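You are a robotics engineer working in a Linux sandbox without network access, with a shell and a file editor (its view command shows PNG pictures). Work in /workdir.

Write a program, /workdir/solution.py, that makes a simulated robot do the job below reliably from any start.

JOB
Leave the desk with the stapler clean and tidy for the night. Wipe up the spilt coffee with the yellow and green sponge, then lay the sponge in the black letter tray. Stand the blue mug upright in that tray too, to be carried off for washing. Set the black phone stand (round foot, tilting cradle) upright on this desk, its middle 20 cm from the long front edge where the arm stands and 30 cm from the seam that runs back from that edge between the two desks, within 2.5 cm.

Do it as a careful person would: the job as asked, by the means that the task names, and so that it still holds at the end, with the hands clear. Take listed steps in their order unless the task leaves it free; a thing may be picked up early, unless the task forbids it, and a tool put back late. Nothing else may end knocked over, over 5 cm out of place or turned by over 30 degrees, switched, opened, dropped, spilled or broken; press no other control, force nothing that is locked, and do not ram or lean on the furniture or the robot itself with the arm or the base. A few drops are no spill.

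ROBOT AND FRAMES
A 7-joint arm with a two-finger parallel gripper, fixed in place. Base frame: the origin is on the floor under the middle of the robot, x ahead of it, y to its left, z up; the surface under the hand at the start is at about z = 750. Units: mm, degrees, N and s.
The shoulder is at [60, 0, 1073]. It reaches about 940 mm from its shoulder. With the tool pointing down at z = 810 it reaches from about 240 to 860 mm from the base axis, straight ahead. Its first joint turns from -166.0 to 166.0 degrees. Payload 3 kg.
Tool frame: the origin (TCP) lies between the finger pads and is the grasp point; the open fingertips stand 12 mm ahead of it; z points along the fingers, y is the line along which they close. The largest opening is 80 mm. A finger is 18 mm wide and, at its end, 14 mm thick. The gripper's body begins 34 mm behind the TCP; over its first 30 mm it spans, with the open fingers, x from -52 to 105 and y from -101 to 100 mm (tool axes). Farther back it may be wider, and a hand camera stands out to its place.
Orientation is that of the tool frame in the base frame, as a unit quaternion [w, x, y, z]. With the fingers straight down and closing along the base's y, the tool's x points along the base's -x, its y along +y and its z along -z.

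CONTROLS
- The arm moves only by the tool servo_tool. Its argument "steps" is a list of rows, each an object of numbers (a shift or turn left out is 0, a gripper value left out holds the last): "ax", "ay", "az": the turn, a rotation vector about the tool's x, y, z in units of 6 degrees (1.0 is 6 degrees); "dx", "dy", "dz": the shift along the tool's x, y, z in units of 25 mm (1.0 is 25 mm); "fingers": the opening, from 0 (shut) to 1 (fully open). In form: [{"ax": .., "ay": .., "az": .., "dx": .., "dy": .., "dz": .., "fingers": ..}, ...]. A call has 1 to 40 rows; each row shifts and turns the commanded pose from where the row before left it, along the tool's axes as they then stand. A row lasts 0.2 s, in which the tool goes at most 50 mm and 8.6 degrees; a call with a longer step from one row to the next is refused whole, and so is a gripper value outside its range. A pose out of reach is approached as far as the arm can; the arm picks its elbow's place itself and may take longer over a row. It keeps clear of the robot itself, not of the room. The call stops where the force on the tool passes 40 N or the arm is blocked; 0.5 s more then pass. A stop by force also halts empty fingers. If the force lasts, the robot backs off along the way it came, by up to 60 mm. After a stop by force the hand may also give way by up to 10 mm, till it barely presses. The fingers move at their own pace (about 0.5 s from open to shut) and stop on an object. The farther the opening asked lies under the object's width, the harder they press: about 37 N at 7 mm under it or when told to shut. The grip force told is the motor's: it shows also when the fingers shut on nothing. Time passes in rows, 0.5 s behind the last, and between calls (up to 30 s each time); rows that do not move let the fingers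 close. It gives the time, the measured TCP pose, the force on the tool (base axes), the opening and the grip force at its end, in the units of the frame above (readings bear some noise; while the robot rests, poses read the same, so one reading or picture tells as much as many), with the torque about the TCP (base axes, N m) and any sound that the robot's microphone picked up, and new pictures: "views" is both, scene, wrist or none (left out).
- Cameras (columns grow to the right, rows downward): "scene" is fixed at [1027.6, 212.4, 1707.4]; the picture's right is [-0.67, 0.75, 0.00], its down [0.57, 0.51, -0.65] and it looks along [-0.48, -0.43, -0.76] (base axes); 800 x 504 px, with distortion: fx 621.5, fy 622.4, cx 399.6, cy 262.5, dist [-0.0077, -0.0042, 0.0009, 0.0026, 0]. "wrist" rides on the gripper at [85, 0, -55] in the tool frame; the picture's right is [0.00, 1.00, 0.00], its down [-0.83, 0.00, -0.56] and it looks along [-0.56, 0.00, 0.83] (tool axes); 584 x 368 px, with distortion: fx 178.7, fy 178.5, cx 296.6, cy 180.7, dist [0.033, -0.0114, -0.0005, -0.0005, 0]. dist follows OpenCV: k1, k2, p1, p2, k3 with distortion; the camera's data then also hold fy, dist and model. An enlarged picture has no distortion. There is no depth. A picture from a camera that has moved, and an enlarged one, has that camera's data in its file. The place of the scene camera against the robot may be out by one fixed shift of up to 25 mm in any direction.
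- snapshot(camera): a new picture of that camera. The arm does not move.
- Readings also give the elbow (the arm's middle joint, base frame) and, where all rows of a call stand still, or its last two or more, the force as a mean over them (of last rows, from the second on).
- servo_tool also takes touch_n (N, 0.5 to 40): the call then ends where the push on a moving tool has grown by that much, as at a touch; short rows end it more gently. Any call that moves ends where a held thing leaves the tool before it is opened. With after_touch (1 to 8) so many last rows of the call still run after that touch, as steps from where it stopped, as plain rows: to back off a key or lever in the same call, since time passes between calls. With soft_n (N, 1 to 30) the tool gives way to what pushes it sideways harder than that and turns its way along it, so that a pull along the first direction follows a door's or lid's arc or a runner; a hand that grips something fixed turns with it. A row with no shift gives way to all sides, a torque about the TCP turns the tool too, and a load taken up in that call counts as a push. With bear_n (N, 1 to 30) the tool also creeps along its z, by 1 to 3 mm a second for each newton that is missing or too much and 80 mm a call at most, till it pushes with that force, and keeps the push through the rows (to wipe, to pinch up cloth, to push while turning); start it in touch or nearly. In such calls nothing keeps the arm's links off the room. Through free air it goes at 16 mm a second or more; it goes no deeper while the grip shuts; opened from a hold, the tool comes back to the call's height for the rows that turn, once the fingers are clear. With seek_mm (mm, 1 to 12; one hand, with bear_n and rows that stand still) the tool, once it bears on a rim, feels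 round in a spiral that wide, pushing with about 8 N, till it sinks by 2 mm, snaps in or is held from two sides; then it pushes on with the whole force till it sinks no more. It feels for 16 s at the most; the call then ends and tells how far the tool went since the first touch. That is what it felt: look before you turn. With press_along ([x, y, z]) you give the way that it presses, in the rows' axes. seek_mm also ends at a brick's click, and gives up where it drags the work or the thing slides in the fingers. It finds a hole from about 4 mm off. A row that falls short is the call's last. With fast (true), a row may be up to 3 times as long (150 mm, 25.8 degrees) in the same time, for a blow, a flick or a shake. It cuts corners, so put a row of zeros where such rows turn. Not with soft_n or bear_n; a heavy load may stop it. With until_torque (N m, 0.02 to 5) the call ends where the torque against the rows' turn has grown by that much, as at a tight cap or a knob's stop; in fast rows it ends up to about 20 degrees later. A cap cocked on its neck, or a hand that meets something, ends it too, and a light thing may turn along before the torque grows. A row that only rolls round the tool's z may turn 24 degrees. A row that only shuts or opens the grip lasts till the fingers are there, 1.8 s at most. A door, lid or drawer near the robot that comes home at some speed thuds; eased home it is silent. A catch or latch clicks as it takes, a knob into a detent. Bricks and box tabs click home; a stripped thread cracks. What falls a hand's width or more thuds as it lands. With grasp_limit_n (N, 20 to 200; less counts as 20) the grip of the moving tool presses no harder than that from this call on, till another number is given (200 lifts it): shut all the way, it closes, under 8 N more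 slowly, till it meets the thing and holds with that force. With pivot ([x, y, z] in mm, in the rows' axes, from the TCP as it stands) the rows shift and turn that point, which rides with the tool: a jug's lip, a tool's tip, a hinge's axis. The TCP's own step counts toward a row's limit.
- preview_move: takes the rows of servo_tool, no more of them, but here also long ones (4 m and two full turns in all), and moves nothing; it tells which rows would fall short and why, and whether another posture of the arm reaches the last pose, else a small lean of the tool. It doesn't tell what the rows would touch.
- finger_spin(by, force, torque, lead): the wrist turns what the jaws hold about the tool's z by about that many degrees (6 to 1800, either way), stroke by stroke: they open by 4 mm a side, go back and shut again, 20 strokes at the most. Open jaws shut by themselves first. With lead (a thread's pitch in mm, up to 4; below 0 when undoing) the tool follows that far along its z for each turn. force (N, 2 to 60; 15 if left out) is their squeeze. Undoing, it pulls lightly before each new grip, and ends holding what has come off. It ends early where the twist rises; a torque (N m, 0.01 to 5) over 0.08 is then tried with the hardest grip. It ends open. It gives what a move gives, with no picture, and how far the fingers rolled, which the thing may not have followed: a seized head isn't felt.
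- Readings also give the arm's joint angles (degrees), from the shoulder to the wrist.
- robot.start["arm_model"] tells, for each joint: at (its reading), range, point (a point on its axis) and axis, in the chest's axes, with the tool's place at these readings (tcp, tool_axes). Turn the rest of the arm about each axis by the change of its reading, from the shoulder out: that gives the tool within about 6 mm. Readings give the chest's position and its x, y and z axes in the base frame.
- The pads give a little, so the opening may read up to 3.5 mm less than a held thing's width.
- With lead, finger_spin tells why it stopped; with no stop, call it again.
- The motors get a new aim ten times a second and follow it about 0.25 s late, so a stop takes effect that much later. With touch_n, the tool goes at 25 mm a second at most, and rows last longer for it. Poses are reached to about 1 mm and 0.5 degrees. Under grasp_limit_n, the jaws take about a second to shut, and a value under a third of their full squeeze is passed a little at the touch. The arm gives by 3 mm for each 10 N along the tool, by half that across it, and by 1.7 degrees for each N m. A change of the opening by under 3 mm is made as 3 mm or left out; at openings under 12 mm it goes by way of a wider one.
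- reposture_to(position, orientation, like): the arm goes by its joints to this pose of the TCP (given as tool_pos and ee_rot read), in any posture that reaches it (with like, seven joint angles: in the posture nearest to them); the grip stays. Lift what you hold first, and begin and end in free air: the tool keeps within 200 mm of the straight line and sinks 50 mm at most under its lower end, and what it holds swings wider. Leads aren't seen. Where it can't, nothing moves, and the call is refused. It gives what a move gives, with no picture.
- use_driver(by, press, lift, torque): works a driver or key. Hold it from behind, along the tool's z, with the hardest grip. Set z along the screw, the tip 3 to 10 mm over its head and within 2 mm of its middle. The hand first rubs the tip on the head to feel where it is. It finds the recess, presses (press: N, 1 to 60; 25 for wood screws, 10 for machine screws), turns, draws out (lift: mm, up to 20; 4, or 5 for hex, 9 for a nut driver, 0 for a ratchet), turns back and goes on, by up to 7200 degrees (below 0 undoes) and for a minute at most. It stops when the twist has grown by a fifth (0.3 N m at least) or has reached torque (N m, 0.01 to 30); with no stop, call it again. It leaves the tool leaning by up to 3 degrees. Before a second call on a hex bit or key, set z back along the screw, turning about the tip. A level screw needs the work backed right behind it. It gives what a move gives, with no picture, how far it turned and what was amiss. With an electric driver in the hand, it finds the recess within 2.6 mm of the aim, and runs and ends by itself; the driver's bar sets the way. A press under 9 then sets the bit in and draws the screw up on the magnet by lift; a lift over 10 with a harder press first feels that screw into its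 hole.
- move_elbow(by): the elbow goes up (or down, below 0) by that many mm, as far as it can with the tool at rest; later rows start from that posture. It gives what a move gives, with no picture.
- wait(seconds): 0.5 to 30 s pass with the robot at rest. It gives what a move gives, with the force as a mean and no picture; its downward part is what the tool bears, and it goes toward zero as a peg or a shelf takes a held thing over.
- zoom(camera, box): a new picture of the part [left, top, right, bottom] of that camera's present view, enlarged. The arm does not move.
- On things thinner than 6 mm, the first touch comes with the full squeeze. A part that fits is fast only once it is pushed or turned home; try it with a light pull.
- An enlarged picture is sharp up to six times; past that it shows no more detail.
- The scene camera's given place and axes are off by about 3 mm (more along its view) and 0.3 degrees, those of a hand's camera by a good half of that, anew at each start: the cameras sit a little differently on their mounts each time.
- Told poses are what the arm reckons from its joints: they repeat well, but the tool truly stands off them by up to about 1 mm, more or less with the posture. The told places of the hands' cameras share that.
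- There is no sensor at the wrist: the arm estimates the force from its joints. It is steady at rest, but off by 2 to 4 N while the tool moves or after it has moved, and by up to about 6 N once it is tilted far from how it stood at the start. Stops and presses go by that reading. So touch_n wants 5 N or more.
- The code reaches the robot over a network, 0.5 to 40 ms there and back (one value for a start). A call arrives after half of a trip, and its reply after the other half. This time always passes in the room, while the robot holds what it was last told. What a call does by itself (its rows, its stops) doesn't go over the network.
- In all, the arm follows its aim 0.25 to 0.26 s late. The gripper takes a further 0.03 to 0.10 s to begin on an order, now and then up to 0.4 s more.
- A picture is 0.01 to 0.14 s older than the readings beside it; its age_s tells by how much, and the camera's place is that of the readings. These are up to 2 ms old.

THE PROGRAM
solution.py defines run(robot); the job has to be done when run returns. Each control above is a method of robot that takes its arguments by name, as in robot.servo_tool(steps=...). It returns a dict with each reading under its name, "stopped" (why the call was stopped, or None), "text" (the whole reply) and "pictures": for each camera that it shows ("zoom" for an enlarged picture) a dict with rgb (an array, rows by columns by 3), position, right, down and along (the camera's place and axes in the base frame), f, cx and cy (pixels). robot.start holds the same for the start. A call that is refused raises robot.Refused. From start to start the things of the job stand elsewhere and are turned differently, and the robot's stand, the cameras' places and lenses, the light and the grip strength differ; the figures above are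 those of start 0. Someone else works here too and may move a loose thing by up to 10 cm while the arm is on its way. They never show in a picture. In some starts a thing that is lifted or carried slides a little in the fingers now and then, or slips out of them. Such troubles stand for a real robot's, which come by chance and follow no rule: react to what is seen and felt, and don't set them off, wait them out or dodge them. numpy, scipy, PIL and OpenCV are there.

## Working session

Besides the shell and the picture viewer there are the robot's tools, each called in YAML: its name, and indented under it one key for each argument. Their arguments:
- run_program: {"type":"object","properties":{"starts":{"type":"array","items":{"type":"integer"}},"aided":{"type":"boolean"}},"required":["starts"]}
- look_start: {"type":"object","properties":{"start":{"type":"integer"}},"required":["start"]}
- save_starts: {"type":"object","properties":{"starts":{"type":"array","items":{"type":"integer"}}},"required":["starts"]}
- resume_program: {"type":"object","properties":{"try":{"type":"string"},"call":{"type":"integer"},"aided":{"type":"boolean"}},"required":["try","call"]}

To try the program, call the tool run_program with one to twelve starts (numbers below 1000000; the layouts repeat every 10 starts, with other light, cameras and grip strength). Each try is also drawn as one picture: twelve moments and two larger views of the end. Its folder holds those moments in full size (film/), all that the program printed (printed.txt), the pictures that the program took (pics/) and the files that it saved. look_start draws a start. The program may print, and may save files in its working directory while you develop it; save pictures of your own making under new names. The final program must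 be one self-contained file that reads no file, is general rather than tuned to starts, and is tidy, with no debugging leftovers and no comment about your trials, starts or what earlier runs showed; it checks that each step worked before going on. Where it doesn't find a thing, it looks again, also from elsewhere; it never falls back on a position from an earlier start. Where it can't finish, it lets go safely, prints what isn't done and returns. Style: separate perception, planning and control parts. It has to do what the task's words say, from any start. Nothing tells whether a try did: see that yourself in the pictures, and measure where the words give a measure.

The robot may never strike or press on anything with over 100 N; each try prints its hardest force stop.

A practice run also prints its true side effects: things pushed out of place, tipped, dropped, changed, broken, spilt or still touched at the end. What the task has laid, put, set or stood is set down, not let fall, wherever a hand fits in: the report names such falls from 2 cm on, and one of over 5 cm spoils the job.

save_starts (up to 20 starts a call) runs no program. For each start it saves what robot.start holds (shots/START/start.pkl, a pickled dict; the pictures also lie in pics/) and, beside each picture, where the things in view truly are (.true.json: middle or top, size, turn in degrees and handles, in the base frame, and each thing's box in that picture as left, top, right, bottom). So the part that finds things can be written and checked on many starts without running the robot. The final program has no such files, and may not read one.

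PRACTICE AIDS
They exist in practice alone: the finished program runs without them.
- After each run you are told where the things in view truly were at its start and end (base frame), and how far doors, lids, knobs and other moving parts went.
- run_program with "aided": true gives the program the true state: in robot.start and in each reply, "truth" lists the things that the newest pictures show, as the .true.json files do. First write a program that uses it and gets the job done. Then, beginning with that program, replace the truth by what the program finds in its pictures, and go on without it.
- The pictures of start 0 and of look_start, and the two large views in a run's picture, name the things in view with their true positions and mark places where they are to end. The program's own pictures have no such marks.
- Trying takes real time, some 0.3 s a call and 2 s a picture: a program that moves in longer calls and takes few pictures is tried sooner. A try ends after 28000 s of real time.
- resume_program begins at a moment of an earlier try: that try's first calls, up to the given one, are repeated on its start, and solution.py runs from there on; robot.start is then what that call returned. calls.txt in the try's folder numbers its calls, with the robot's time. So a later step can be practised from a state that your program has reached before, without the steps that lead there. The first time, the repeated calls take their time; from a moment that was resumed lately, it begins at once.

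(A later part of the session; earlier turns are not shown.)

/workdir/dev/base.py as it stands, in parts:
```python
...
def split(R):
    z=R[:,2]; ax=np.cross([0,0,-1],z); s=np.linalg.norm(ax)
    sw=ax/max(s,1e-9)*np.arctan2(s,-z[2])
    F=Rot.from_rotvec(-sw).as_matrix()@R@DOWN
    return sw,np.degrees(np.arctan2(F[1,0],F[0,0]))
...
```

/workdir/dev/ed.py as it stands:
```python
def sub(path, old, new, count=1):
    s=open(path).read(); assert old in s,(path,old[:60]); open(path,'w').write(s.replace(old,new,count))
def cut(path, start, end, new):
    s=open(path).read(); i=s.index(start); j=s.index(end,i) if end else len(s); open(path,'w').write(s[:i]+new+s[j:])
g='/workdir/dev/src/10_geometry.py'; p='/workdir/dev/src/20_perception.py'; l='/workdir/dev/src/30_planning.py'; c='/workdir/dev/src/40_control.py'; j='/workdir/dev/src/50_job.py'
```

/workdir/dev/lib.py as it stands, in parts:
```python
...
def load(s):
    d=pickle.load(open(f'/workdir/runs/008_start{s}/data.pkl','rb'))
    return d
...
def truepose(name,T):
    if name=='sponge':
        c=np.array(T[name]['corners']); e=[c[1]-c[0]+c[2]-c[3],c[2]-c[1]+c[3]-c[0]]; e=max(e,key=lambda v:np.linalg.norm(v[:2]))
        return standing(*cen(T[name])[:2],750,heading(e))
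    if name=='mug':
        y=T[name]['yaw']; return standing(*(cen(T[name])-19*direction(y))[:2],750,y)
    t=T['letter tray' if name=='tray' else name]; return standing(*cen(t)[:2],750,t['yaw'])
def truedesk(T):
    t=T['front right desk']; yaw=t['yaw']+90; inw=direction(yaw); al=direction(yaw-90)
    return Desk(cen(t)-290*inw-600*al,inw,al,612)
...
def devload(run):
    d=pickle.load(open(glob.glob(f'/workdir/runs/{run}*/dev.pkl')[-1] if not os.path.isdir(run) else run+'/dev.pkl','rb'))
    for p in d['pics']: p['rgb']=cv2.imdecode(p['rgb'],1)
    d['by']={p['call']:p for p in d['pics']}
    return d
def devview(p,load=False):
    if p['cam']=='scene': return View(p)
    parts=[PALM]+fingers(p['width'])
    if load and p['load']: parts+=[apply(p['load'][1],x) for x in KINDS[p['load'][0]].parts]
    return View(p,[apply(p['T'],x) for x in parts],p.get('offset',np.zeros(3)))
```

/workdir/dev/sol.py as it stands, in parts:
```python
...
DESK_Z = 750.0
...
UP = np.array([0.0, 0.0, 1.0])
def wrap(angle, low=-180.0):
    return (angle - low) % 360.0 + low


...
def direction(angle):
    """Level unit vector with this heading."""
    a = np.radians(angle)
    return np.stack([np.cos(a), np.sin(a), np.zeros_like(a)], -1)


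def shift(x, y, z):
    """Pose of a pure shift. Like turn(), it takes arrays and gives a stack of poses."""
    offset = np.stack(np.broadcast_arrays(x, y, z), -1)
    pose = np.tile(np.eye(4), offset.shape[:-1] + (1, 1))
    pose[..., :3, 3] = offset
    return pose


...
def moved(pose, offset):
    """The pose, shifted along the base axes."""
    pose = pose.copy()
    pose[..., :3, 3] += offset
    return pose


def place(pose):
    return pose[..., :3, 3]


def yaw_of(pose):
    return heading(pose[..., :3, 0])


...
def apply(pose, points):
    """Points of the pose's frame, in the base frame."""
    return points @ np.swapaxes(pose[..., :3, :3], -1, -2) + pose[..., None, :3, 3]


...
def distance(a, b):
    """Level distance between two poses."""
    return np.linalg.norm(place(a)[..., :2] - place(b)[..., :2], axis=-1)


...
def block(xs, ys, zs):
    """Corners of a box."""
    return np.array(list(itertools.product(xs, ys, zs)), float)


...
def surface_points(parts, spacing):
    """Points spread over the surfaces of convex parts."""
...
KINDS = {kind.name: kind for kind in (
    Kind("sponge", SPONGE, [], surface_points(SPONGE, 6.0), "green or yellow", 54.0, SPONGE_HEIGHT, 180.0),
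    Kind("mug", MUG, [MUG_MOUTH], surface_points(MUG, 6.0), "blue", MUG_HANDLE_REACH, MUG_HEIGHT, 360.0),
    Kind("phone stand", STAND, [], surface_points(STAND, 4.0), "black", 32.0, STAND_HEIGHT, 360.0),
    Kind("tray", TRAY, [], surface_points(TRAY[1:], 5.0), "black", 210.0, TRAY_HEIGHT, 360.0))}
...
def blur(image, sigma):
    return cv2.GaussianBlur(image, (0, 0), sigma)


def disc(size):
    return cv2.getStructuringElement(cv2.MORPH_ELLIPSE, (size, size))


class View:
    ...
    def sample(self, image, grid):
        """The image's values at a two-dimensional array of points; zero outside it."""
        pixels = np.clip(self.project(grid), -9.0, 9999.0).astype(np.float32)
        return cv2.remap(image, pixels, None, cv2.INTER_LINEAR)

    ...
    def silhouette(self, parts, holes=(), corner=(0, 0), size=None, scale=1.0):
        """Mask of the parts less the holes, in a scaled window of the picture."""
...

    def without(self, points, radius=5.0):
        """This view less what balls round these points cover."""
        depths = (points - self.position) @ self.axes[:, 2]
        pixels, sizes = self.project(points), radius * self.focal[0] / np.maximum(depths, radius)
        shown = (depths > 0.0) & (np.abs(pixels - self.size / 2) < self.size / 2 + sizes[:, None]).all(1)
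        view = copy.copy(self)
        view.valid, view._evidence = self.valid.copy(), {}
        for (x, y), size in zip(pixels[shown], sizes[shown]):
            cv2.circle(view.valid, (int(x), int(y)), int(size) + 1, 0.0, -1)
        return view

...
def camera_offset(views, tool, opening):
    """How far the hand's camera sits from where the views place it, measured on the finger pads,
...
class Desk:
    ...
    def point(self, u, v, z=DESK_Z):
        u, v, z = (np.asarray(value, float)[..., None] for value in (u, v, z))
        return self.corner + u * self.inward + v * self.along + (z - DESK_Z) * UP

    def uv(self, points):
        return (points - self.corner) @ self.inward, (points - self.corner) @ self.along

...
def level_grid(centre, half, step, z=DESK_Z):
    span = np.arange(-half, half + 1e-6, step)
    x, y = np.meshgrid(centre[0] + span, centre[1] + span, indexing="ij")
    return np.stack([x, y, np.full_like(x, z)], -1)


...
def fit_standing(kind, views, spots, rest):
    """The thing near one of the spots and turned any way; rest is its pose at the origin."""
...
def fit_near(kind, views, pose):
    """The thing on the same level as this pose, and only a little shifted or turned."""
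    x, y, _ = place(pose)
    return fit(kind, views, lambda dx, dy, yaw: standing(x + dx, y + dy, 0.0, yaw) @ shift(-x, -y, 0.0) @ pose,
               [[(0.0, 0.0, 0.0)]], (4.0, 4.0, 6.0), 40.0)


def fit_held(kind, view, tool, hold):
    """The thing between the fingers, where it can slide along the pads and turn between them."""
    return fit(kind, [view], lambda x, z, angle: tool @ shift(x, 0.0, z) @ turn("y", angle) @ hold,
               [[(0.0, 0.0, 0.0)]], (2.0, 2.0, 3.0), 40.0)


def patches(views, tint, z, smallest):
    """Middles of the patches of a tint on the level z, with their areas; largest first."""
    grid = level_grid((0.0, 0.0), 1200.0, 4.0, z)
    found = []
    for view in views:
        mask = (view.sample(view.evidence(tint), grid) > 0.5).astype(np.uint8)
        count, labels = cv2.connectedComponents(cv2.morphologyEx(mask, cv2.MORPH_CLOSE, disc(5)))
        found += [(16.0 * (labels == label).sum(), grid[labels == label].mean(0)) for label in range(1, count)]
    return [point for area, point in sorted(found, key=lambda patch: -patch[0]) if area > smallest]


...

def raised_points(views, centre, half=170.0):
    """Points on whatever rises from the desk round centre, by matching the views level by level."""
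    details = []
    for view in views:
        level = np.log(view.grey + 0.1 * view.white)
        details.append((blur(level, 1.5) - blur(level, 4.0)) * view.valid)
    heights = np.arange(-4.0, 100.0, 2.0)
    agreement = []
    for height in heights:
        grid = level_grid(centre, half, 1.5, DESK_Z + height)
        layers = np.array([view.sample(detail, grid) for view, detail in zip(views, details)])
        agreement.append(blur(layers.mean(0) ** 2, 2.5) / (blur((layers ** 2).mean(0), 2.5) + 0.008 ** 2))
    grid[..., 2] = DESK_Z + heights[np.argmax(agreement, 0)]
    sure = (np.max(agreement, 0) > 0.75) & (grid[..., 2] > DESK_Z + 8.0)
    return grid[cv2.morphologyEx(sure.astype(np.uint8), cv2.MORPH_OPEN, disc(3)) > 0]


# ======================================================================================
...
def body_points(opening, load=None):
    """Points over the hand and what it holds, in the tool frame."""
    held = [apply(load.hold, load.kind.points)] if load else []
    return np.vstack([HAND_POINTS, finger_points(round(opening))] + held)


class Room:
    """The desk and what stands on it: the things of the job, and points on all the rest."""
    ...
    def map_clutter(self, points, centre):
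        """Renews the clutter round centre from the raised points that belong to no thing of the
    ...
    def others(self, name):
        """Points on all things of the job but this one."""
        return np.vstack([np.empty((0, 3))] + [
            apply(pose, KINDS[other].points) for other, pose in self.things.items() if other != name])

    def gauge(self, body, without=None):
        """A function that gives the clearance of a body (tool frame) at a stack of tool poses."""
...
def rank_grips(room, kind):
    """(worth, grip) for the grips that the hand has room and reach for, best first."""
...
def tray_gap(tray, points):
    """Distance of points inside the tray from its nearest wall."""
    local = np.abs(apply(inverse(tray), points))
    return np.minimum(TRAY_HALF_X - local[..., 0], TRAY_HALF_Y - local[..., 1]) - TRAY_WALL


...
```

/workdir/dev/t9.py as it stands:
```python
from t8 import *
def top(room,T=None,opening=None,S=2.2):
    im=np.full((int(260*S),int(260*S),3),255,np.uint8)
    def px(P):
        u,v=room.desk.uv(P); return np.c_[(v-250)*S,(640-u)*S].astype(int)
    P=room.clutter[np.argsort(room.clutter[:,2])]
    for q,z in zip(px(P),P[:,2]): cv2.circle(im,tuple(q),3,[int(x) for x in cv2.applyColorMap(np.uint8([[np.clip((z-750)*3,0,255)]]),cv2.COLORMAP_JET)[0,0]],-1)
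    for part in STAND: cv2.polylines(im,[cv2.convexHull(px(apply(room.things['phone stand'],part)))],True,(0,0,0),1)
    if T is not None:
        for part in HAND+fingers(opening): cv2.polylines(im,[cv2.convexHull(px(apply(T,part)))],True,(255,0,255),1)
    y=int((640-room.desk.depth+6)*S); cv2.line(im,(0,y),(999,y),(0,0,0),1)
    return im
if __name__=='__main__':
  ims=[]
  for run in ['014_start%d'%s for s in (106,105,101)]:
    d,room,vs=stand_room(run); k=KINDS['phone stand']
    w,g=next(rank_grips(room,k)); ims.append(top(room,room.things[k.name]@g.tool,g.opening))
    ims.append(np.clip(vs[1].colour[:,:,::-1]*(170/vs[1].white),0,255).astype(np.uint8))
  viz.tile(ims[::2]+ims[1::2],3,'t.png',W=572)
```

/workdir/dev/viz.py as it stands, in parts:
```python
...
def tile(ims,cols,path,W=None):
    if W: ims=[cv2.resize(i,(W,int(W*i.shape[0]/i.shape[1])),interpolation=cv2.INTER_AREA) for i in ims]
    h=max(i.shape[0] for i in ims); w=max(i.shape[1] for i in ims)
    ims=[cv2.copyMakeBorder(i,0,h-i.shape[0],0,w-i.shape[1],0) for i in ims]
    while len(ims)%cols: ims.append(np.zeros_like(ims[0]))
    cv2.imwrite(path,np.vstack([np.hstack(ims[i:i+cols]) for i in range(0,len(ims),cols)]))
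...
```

```bash
cd /workdir/dev && cat > s1.py <<'E'
from t9 import *
import sol
runs=['013_start102']+['014_start%d'%s for s in (100,101,103,104,105,106,107,109)]
def prep(run):
    d=devload(run); ps=[p for p in d['pics'] if p['cam']=='wrist'][:3]
    off=camera_offset([devview(p) for p in ps],ps[-1]['T'],ps[-1]['width'])
    log=open(glob.glob(f'/workdir/runs/{run}*/log.txt')[-1]).read().split('\n')
    first=[int(l[1:4]) for l in log if 'raised_points' in l][0]
    pics=[dict(p,offset=off) for p in d['pics'] if p['cam']=='zoom' and p['call']<=first][-4:]
    T={}
    for p in d['pics']:
        if p['call']<=first:
            for t in p['truth'] or []: T[t['name']]=t
    for p in d['pics']:
        for t in p['truth'] or []: T.setdefault(t['name'],t)
    tp=truepose('phone stand',T); vs=[devview(p) for p in pics]
    s=fit_standing(KINDS['phone stand'],vs,place(tp),shift(0,0,750.))
    return dict(run=run,pics=pics,T=T,pose=s.pose,tp=tp,match=s.match)
if __name__=='__main__':
    D=[prep(r) for r in runs]; pickle.dump(D,open('stand.pkl','wb'))
    for e in D: print(e['run'],place(e['pose'])-place(e['tp']),'%.0f'%wrap(yaw_of(e['pose'])-yaw_of(e['tp'])),'%.2f'%e['match'])
E
python s1.py
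cat > s2.py <<'E'
from t9 import *
D=pickle.load(open('stand.pkl','rb'))
def stapler(desk):
    P=np.vstack([block((-58.5,),(-16,16),(0,36)),block((58.5,),(-16,16),(0,57)),block((20,),(-16,16),(0,54))])
    a=np.radians(10); v=P[:,0]*np.cos(a)-P[:,1]*np.sin(a); u=P[:,0]*np.sin(a)+P[:,1]*np.cos(a)
    return desk.point(486+u,324+v,750+P[:,2])
def rp(views,centre,half=170.0,thr=0.75,floor=0.008,win=2.5,mode='high'):
    details = []
    for view in views:
        level = np.log(view.grey + 0.1 * view.white)
        details.append((blur(level, 1.5) - blur(level, 4.0)) * view.valid)
    heights = np.arange(-4.0, 100.0, 2.0)
    A = []
    for height in heights:
        grid = level_grid(centre, half, 1.5, DESK_Z + height)
        layers = np.array([view.sample(detail, grid) for view, detail in zip(views, details)])
        A.append(blur(layers.mean(0) ** 2, win) / (blur((layers ** 2).mean(0), win) + floor ** 2))
    A=np.array(A)
    if mode=='max':
        idx=A.argmax(0); sure=A.max(0)>thr
    else:
        from scipy.ndimage import maximum_filter1d
        pk=(A>=maximum_filter1d(A,9,axis=0))&(A>thr)
        idx=len(A)-1-pk[::-1].argmax(0); sure=pk.any(0)
    grid[...,2]=DESK_Z+heights[idx]; sure&=grid[...,2]>DESK_Z+8
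    return grid[cv2.morphologyEx(sure.astype(np.uint8), cv2.MORPH_OPEN, disc(3)) > 0]
def evaluate(f,show=False):
    ims=[]; out=[]
    for e in D:
        room=Room(truedesk(e['T'])); room.things['phone stand']=e['pose']; room.things['mug']=truepose('mug',e['T']); vs=[devview(p) for p in e['pics']]
        room.map_clutter(f(vs,place(e['pose'])),place(e['pose']))
        st=surface_points([stapler(room.desk)],4.); st=st[(room.desk.uv(st)[1]>330)&(st[:,2]>780)]
        miss=cKDTree(room.clutter).query(st)[0].max()
        k=KINDS['phone stand']; w,g=next(rank_grips(room,k),(None,None))
        if g is None: out.append('%s miss %.0f NONE'%(e['run'][-3:],miss)); T=None
        else:
            T=e['pose']@g.tool; tc=cKDTree(surface_points([stapler(room.desk)],3.)).query(apply(T,body_points(g.opening)))[0].min()
            out.append('%s miss %.0f w%.0f c%.0f true%.0f'%(e['run'][-3:],miss,w,room.gauge(body_points(g.opening),k.name)(T),tc))
        im=top(room,T,g and g.opening); u,v=room.desk.uv(stapler(room.desk)); cv2.polylines(im,[cv2.convexHull(np.c_[(v-250)*2.2,(640-u)*2.2].astype(int))],True,(0,0,0),2); ims.append(im[:480])
    print(' | '.join(out))
    if show: viz.tile(ims,3,'t.png',W=572,H=480) if 'H' in viz.tile.__code__.co_varnames else viz.tile(ims,3,'t.png',W=572)
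if __name__=='__main__':
    evaluate(lambda v,c:rp(v,c,mode='max'))
    evaluate(lambda v,c:rp(v,c,thr=0.8))
    evaluate(lambda v,c:rp(v,c,thr=0.65,floor=0.005,mode='max'))
    evaluate(lambda v,c:rp(v,c),True)
E
python s2.py; cat viz.py | head -20
```

```text
013_start102 [-0.77 -0.77  0.  ] 0 0.89
014_start100 [1.92 0.38 0.  ] -0 0.89
014_start101 [1.34 0.77 0.  ] -1 0.85
014_start103 [0.   1.34 0.  ] 1 0.85
014_start104 [2.3  1.92 0.  ] 1 0.88
014_start105 [ 2.49 -0.19  0.  ] 0 0.92
014_start106 [-1.92 -0.38  0.  ] 1 0.91
014_start107 [-1.53 -0.77  0.  ] 1 0.90
014_start109 [-1.73  0.57  0.  ] 1 0.90
102 miss 20 w51 c20 true16 | 100 miss 38 w50 c20 true22 | 101 miss 22 w19 c15 true11 | 103 miss 22 w31 c14 true16 | 104 miss 42 w45 c19 true13 | 105 miss 20 w28 c19 true15 | 106 miss 21 w6 c12 true7 | 107 miss 25 w40 c19 true15 | 109 miss 33 w42 c19 true17
102 miss 30 w51 c20 true16 | 100 miss 46 w51 c20 true12 | 101 miss 23 w21 c16 true11 | 103 miss 24 w31 c14 true20 | 104 miss 110 w46 c20 true13 | 105 miss 30 w29 c18 true14 | 106 miss 22 w8 c13 true7 | 107 miss 33 w46 c20 true15 | 109 miss 34 w44 c20 true16
102 miss 18 w51 c21 true18 | 100 miss 21 w44 c20 true26 | 101 miss 19 w9 c7 true9 | 103 miss 19 w24 c9 true14 | 104 miss 20 w45 c19 true13 | 105 miss 17 w21 c12 true9 | 106 miss 18 NONE | 107 miss 19 w33 c20 true26 | 109 miss 22 w41 c17 true19
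102 miss 20 w51 c20 true16 | 100 miss 38 w50 c20 true22 | 101 miss 22 w7 c7 true16 | 103 miss 22 w31 c14 true16 | 104 miss 42 w45 c19 true13 | 105 miss 20 w22 c13 true7 | 106 miss 21 w6 c12 true7 | 107 miss 25 w40 c19 true15 | 109 miss 33 w42 c19 true17
from base import *
import itertools
def box_edges(lo,hi):
    c=np.array(list(itertools.product(*zip(lo,hi))),float)
    return [(c[i],c[j]) for i in range(8) for j in range(i) if bin(i^j).count('1')==1]
def xf(edges,R,p): return [(R@a+p,R@b+p) for a,b in edges]
def circle(c,r,z,n=48):
    t=np.linspace(0,2*np.pi,n+1); P=np.c_[c[0]+r*np.cos(t),c[1]+r*np.sin(t),np.full(n+1,z)]
    return list(zip(P[:-1],P[1:]))
def show(pic,g=1.0,s=1):
    im=(255*(pic['rgb'][:,:,::-1]/255.)**g).astype(np.uint8)
    return cv2.resize(im,None,fx=s,fy=s,interpolation=cv2.INTER_CUBIC) if s!=1 else im.copy()
def draw(im,pic,edges,col=(0,0,255),s=1):
    for a,b in edges:
        P=np.linspace(a,b,6)
        if ((P-pic['position'])@pic['along']).min()<5: continue
        q=(project(pic,P)+0.5)*s-0.5
        if np.abs(q).max()>2e4: continue
        cv2.polylines(im,[np.round(q*16).astype(np.int32)],False,col,1,cv2.LINE_AA,4)
    return im
```

View /workdir/dev/t.png

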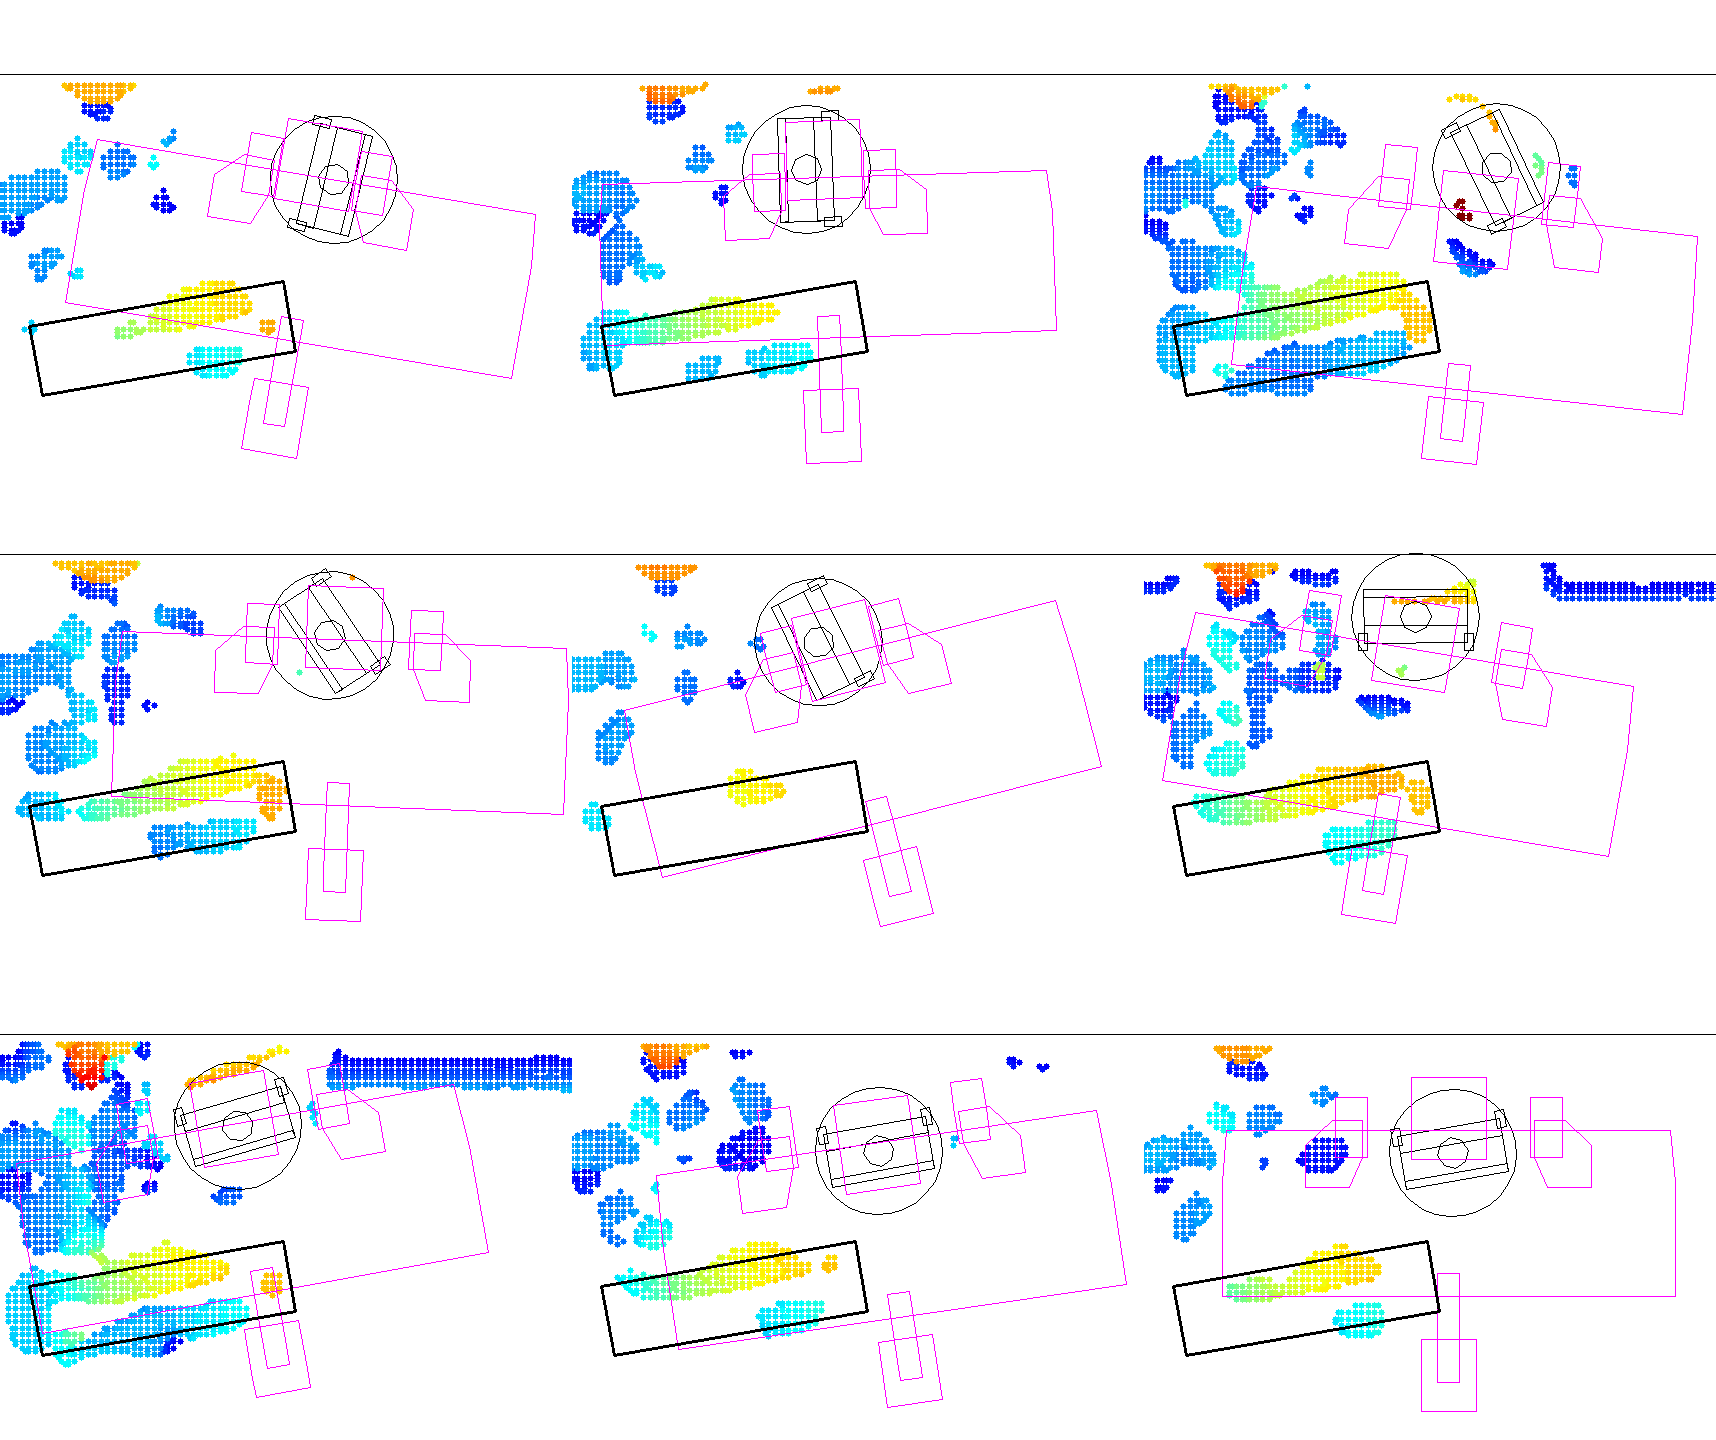

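```bash
cd /workdir/dev && cat > s3.py <<'E'
from s2 import *
def rp2(views,centre,s1=1.5,s2=4.,thr=0.75,floor=0.008,win=2.5,sat=None,op=3):
    e=[e for e in D if np.allclose(place(e['pose']),centre)][0]
    own=apply(e['pose'],KINDS['phone stand'].points)
    details = []
    for view in views:
        view=view.without(own,4.)
        level = np.log(view.grey + 0.1 * view.white)
        sm=lambda s: blur(level*view.valid,s)/np.maximum(blur(view.valid,s),1e-3)
        det=(sm(s1)-sm(s2))*view.valid
        if sat: det=sat*np.tanh(det/sat)
        details.append(det)
    heights = np.arange(-4.0, 100.0, 2.0)
    A = []
    for height in heights:
        grid = level_grid(centre, 170., 1.5, DESK_Z + height)
        layers = np.array([view.sample(detail, grid) for view, detail in zip(views, details)])
        A.append(blur(layers.mean(0) ** 2, win) / (blur((layers ** 2).mean(0), win) + floor ** 2))
    A=np.array(A); idx=A.argmax(0); sure=A.max(0)>thr
    grid[...,2]=DESK_Z+heights[idx]; sure&=grid[...,2]>DESK_Z+8
    return grid[cv2.morphologyEx(sure.astype(np.uint8), cv2.MORPH_OPEN, disc(op)) > 0]
if __name__=='__main__':
  for kw in (dict(),dict(s1=2.5,s2=7),dict(s1=2.5,s2=7,floor=.005),dict(s1=2,s2=5,floor=.004,thr=.7),dict(s1=2.5,s2=7,floor=.005,sat=.03),dict(s1=2,s2=6,floor=.004,thr=.72,sat=.03,win=3.5)):
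    print(kw); evaluate(lambda v,c:rp2(v,c,**kw))
  ims=[]
  for i in (1,4,8):
    for p in D[i]['pics']:
        v=devview(p); ims.append(np.clip(v.colour[:,:,::-1]*(170/v.white),0,255).astype(np.uint8))
  viz.tile(ims,4,'t.png',W=440)
E
python s3.py
```

```text
Still running in the background as job /tmp/bash_jobs.1000/2dcdd4681d39 (pid 3916).
```

```bash
cat /tmp/bash_jobs.1000/2dcdd4681d39/stdout; uptime
```

```text
{}
102 miss 20 w51 c20 true16 | 100 miss 39 w50 c20 true13 | 101 miss 22 w34 c20 true17 | 103 miss 22 w31 c14 true16 | 104 miss 41 w43 c20 true15 | 105 miss 20 w29 c14 true12 | 106 miss 22 w8 c9 true4 | 107 miss 31 w42 c20 true17 | 109 miss 35 w42 c19 true17
{'s1': 2.5, 's2': 7}
102 miss 17 w51 c20 true16 | 100 miss 34 w49 c20 true20 | 101 miss 20 w28 c20 true19 | 103 miss 20 w28 c13 true15 | 104 miss 36 w43 c20 true15 | 105 miss 18 w24 c15 true13 | 106 miss 20 w1 c9 true4 | 107 miss 18 w42 c20 true17 | 109 miss 27 w41 c21 true18
{'s1': 2.5, 's2': 7, 'floor': 0.005}
102 miss 17 w51 c20 true16 | 100 miss 33 w49 c20 true20 | 101 miss 18 w27 c19 true15 | 103 miss 19 w30 c13 true20 | 104 miss 35 w43 c20 true15 | 105 miss 17 w24 c14 true13 | 106 miss 18 w1 c9 true4 | 107 miss 17 w42 c20 true17 | 109 miss 27 w41 c21 true18
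{'s1': 2, 's2': 5, 'floor': 0.004, 'thr': 0.7}
102 miss 17 w51 c20 true16 | 100 miss 21 w48 c20 true21 | 101 miss 19 w28 c19 true15 | 103 miss 18 w24 c9 true14 | 104 miss 21 w42 c19 true15 | 105 miss 17 w26 c16 true13 | 106 miss 18 w-6 c4 true4 | 107 miss 18 w42 c20 true17 | 109 miss 27 w41 c20 true18
{'s1': 2.5, 's2': 7, 'floor': 0.005, 'sat': 0.03}
102 miss 19 w51 c20 true16 | 100 miss 20 w46 c20 true24 | 101 miss 19 w21 c16 true11 | 103 miss 20 w30 c13 true20 | 104 miss 16 w44 c19 true13 | 105 miss 16 w12 c5 true8 | 106 miss 18 w-2 c7 true4 | 107 miss 19 w45 c20 true15 | 109 miss 27 w41 c18 true19
{'s1': 2, 's2': 6, 'floor': 0.004, 'thr': 0.72, 'sat': 0.03, 'win': 3.5}
102 miss 17 w51 c20 true16 | 100 miss 21 w50 c20 true22 | 101 miss 17 w30 c21 true15 | 103 miss 18 w31 c14 true20 | 104 miss 17 w43 c20 true15 | 105 miss 16 w25 c12 true13 | 106 miss 16 w5 c9 true5 | 107 miss 18 w43 c19 true15 | 109 miss 25 w41 c20 true18
 06:07:04 up  2:06,  0 users,  load average: 1.24, 1.10, 0.95
```

View /workdir/dev/t.png

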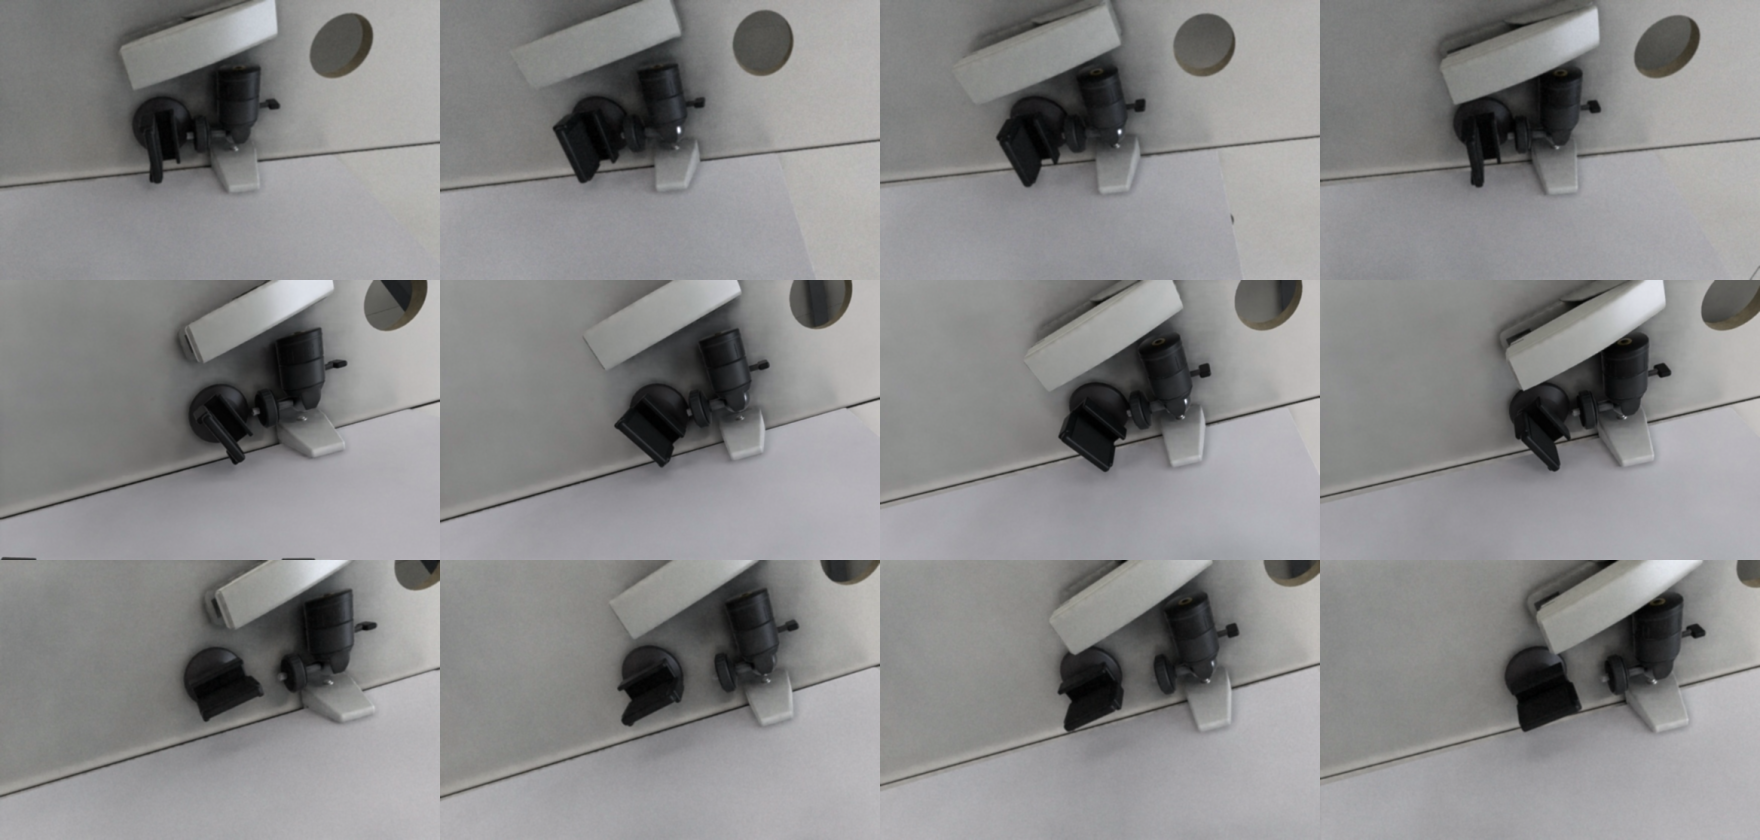

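```bash
cd /workdir/dev && python - <<'E'
from ed import *
cut(p,'def raised_points',None,'''def raised_points(views, centre, half=170.0):
    """Points on whatever rises from the desk round centre, by matching the views level by level."""
    details = []
    for view in views:
        level = np.log(view.grey + 0.1 * view.white) * view.valid
        fine, coarse = (blur(level, sigma) / np.maximum(blur(view.valid, sigma), 1e-3) for sigma in (2.0, 6.0))
        details.append(np.tanh((fine - coarse) / 0.03) * view.valid)
    heights = np.arange(-4.0, 100.0, 2.0)
    agreement = []
    for height in heights:
        grid = level_grid(centre, half, 1.5, DESK_Z + height)
        layers = np.array([view.sample(detail, grid) for view, detail in zip(views, details)])
        agreement.append(blur(layers.mean(0) ** 2, 3.5) / (blur((layers ** 2).mean(0), 3.5) + 0.018))
    grid[..., 2] = DESK_Z + heights[np.argmax(agreement, 0)]
    sure = (np.max(agreement, 0) > 0.72) & (grid[..., 2] > DESK_Z + 8.0)
    return grid[cv2.morphologyEx(sure.astype(np.uint8), cv2.MORPH_OPEN, disc(3)) > 0]
''')
sub(p,'''def fit_held(''','''def has_moved(kind, view, pose, tolerance):
    """Whether the view shows that the thing is farther than the tolerance from this pose."""
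    sighting = fit_near(kind, [view], pose)
    elsewhere = distance(sighting.pose, pose) > tolerance and sighting.gain > 0.06
    return sighting.seen > 0.3 and (sighting.match < 0.5 or elsewhere)


def fit_held(''')
sub(p,'''def patches(views''','''def unobstructed(view, kind, pose, solids):
    """The view less the solids that may hide the thing or, by their colour, pass for it."""
    if kind.tint != "black":
        middle = place(pose) + kind.height / 2 * UP
        solids = solids[np.linalg.norm(solids - view.position, axis=1) < np.linalg.norm(middle - view.position)]
    return view.without(solids)


def patches(views''')
E
cat > h1.py <<'E'
# how well does the hover / grasp picture tell a moved thing from an unmoved one?
from t8 import *
import re
rng=np.random.default_rng(0)
D={e['run']:e for e in pickle.load(open('stand.pkl','rb'))}
for run in ['013_start102']+['014_start%d'%s for s in (100,101,103,105,106,107,109)]:
    d=devload(run); e=D[run]; off=e['pics'][0]['offset']
    log=open(glob.glob(f'/workdir/runs/{run}*/log.txt')[-1]).read().split('\n')
    room=Room(truedesk(e['T'])); k=KINDS['phone stand']; room.things={k.name:e['pose'],'mug':truepose('mug',e['T'])}
    room.map_clutter(raised_points([devview(p).without(apply(e['pose'],k.points)) for p in e['pics']],place(e['pose'])),place(e['pose']))
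    T={}; seen=set(); out=[]
    calls={int(l[1:4]):re.search(r'fit_(near|held) (sponge|mug|phone stand)',l).groups() for l in log if ('fit_near' in l or 'fit_held' in l) and int(l[1:4])>40}
    for p in d['pics']:
        for t in p['truth'] or []: T[t['name']]=t
        if p['call'] not in calls: continue
        how,name=calls[p['call']]; v=devview(dict(p,offset=off),True)
        room.things={n:truepose(n,T) for n in KINDS if n!=(p['load'] or [0])[0]}
        for n in ('sponge','mug'):
            if n in room.things and tray_gap(room.things['tray'],place(room.things[n])[None])[0]>0: room.things[n]=moved(room.things[n],4*UP)
        if how=='held':
            if name=='phone stand' or tray_gap(room.things['tray'],place(p['T'])[None])[0]<0: continue
            name='tray'
        key=(name,round(p['T'][2,3]/15),p['load'] and p['load'][0])
        if key in seen: continue
        seen.add(key); k=KINDS[name]; pose=room.things[name]
        u=unobstructed(v,k,pose,np.vstack([room.clutter,room.others(name)]))
        s=fit_near(k,[u],pose); tol=15 if name=='tray' else 7
        hits=[sum(has_moved(k,u,moved(pose,r*direction(a)),tol) for a in (0,90,180,270)) for r in ((25,50,90) if name=='tray' else (12,20,50))]
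        out.append('%s z%.0f m%.2f s%.2f d%.0f g%.2f %s %s'%(name[:5],p['T'][2,3],s.match,s.seen,distance(s.pose,pose),s.gain,'FALSE' if has_moved(k,u,pose,tol) else '',''.join(map(str,hits))))
    print(run[-3:],' | '.join(out),flush=True)
E
time python h1.py
```

```text
102 spong z828 m0.97 s1.00 d1 g0.01  444 | spong z772 m0.86 s0.94 d2 g0.01  444 | tray z800 m0.84 s0.69 d7 g0.00  112 | mug z889 m0.89 s1.00 d1 g0.01  444 | mug z830 m0.92 s0.94 d1 g0.01  444 | tray z858 m0.90 s0.67 d1 g0.00  233 | phone z857 m0.90 s1.00 d0 g0.00  444 | phone z804 m0.91 s0.96 d2 g0.02  443
100 spong z827 m0.97 s1.00 d1 g0.02  444 | spong z775 m0.98 s0.86 d2 g0.02  444 | tray z803 m0.19 s0.69 d2 g0.00 FALSE 444 | mug z889 m0.89 s1.00 d2 g0.08  444 | mug z829 m0.93 s0.92 d2 g0.05  444 | tray z857 m0.86 s0.52 d3 g0.02  122 | phone z857 m0.77 s0.94 d19 g0.06 FALSE 333
101 spong z828 m0.92 s1.00 d1 g0.02  444 | spong z774 m0.68 s0.87 d2 g0.01  444 | tray z804 m0.22 s0.80 d5 g0.01 FALSE 444 | mug z888 m0.92 s1.00 d2 g0.04  444 | mug z828 m0.94 s0.90 d1 g0.02  434 | tray z859 m0.92 s0.40 d3 g0.01  434 | phone z858 m0.92 s0.46 d2 g0.02  444 | phone z802 m0.00 s0.00 d0 g0.00  001
103 spong z827 m0.96 s1.00 d1 g0.02  444 | spong z772 m0.83 s0.94 d1 g0.01  444 | tray z802 m0.79 s0.68 d4 g0.01  133 | mug z889 m0.92 s0.82 d1 g0.02  444 | mug z829 m0.92 s0.75 d1 g0.03  444 | tray z858 m0.90 s0.54 d2 g0.00  013 | phone z857 m0.84 s0.84 d1 g0.01  334 | phone z803 m0.82 s0.75 d3 g0.05  444
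105 spong z828 m0.97 s1.00 d1 g0.01  444 | spong z775 m0.98 s0.86 d2 g0.02  444 | tray z803 m0.21 s0.70 d0 g0.00 FALSE 444 | mug z889 m0.92 s0.98 d2 g0.05  444 | mug z829 m0.90 s0.91 d1 g0.05  443 | tray z859 m0.91 s0.39 d4 g0.01  233 | phone z857 m0.92 s0.21 d6 g0.10  001 | phone z811 m0.00 s0.00 d0 g0.00  000
106 spong z828 m0.94 s1.00 d0 g0.01  444 | spong z772 m0.78 s0.94 d1 g0.00  444 | tray z801 m0.81 s0.64 d9 g0.06  123 | mug z889 m0.69 s1.00 d1 g0.03  444 | mug z829 m0.84 s1.00 d2 g0.04  444 | tray z858 m0.81 s0.61 d2 g0.00  023 | phone z857 m0.83 s0.48 d9 g0.07 FALSE 242 | phone z803 m0.40 s0.30 d8 g0.12 FALSE 331
107 spong z827 m0.96 s1.00 d1 g0.01  444 | spong z775 m0.97 s0.84 d1 g0.00  444 | tray z805 m0.66 s0.70 d1 g0.00  023 | mug z890 m0.81 s1.00 d3 g0.04  444 | mug z828 m0.90 s0.93 d2 g0.05  444 | tray z859 m0.93 s0.61 d9 g0.02  244 | phone z857 m0.89 s0.92 d2 g0.05  444 | phone z804 m0.88 s0.90 d1 g0.04  444
109 spong z827 m0.89 s1.00 d2 g0.03  444 | spong z774 m0.81 s0.85 d2 g0.03  444 | tray z802 m0.59 s0.77 d11 g0.06  234 | spong z832 m0.67 s0.39 d3 g0.00  344
real	0m44.002s
user	0m43.518s
sys	0m0.899s
```

```bash
cd /workdir/dev && python - <<'E'
from ed import *
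cut(p,'def unobstructed','def patches','''def unobstructed(view, kind, pose, solids):
    """The view less the solids that hide the thing or, beside it, could pass for a black thing."""
    middle = place(pose) + kind.height / 2 * UP
    before = np.linalg.norm(solids - view.position, axis=1) < np.linalg.norm(middle - view.position)
    view = view.without(solids[before])
    if kind.tint == "black":
        outline = view.silhouette([apply(pose, part) for part in kind.parts])
        view.valid = np.where(outline, view.valid, view.without(solids[~before]).valid)
    return view


''')
sub(p,'radius=5.0):','radius=4.0):')
cut(p,'def has_moved','def fit_held','''def has_moved(kind, view, pose, leeway):
    """Whether the view shows that the thing has left this pose. A leeway over 1 asks for plainer signs."""
    sighting = fit_near(kind, [view], pose)
    elsewhere = distance(sighting.pose, pose) > leeway * (7.0 + kind.radius / 30.0) and sighting.gain > 0.06
    return sighting.seen > 0.3 and (sighting.match < 0.5 / leeway or elsewhere)


''')
E
sed -i 's/tol=15 if name==.tray. else 7/tol=1/; s/if name==.phone stand. or tray_gap/if name!="mug" or tray_gap/' h1.py && python h1.py | sed 's/spong[^|]*|//g; s/mug[^|]*|//g'
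```

```text
102     tray z858 m0.78 s0.79 d1 g0.00  223 | phone z857 m0.90 s1.00 d0 g0.00  444 | phone z804 m0.91 s0.96 d2 g0.02  443
100     tray z857 m0.76 s0.62 d4 g0.02  222 | phone z857 m0.78 s0.92 d15 g0.06 FALSE 333
101     tray z859 m0.91 s0.42 d3 g0.01  434 | phone z858 m0.92 s0.70 d1 g0.01  444 | phone z802 m0.13 s0.00 d16 g0.00  000
103     tray z858 m0.80 s0.63 d7 g0.00  013 | phone z857 m0.87 s1.00 d1 g0.01  334 | phone z803 m0.86 s1.00 d3 g0.04  434
105     tray z859 m0.89 s0.41 d4 g0.01  333 | phone z857 m0.95 s0.56 d3 g0.05  444 | phone z811 m0.00 s0.00 d0 g0.00  000
106     tray z858 m0.78 s0.65 d2 g0.00  013 | phone z857 m0.91 s0.89 d4 g0.03  344 | phone z803 m0.33 s0.18 d8 g0.14  000
107     tray z859 m0.91 s0.63 d9 g0.02  244 | phone z857 m0.90 s0.99 d2 g0.04  444 | phone z804 m0.89 s1.00 d1 g0.03  443
109   spong z832 m0.70 s0.42 d3 g0.00  244
```

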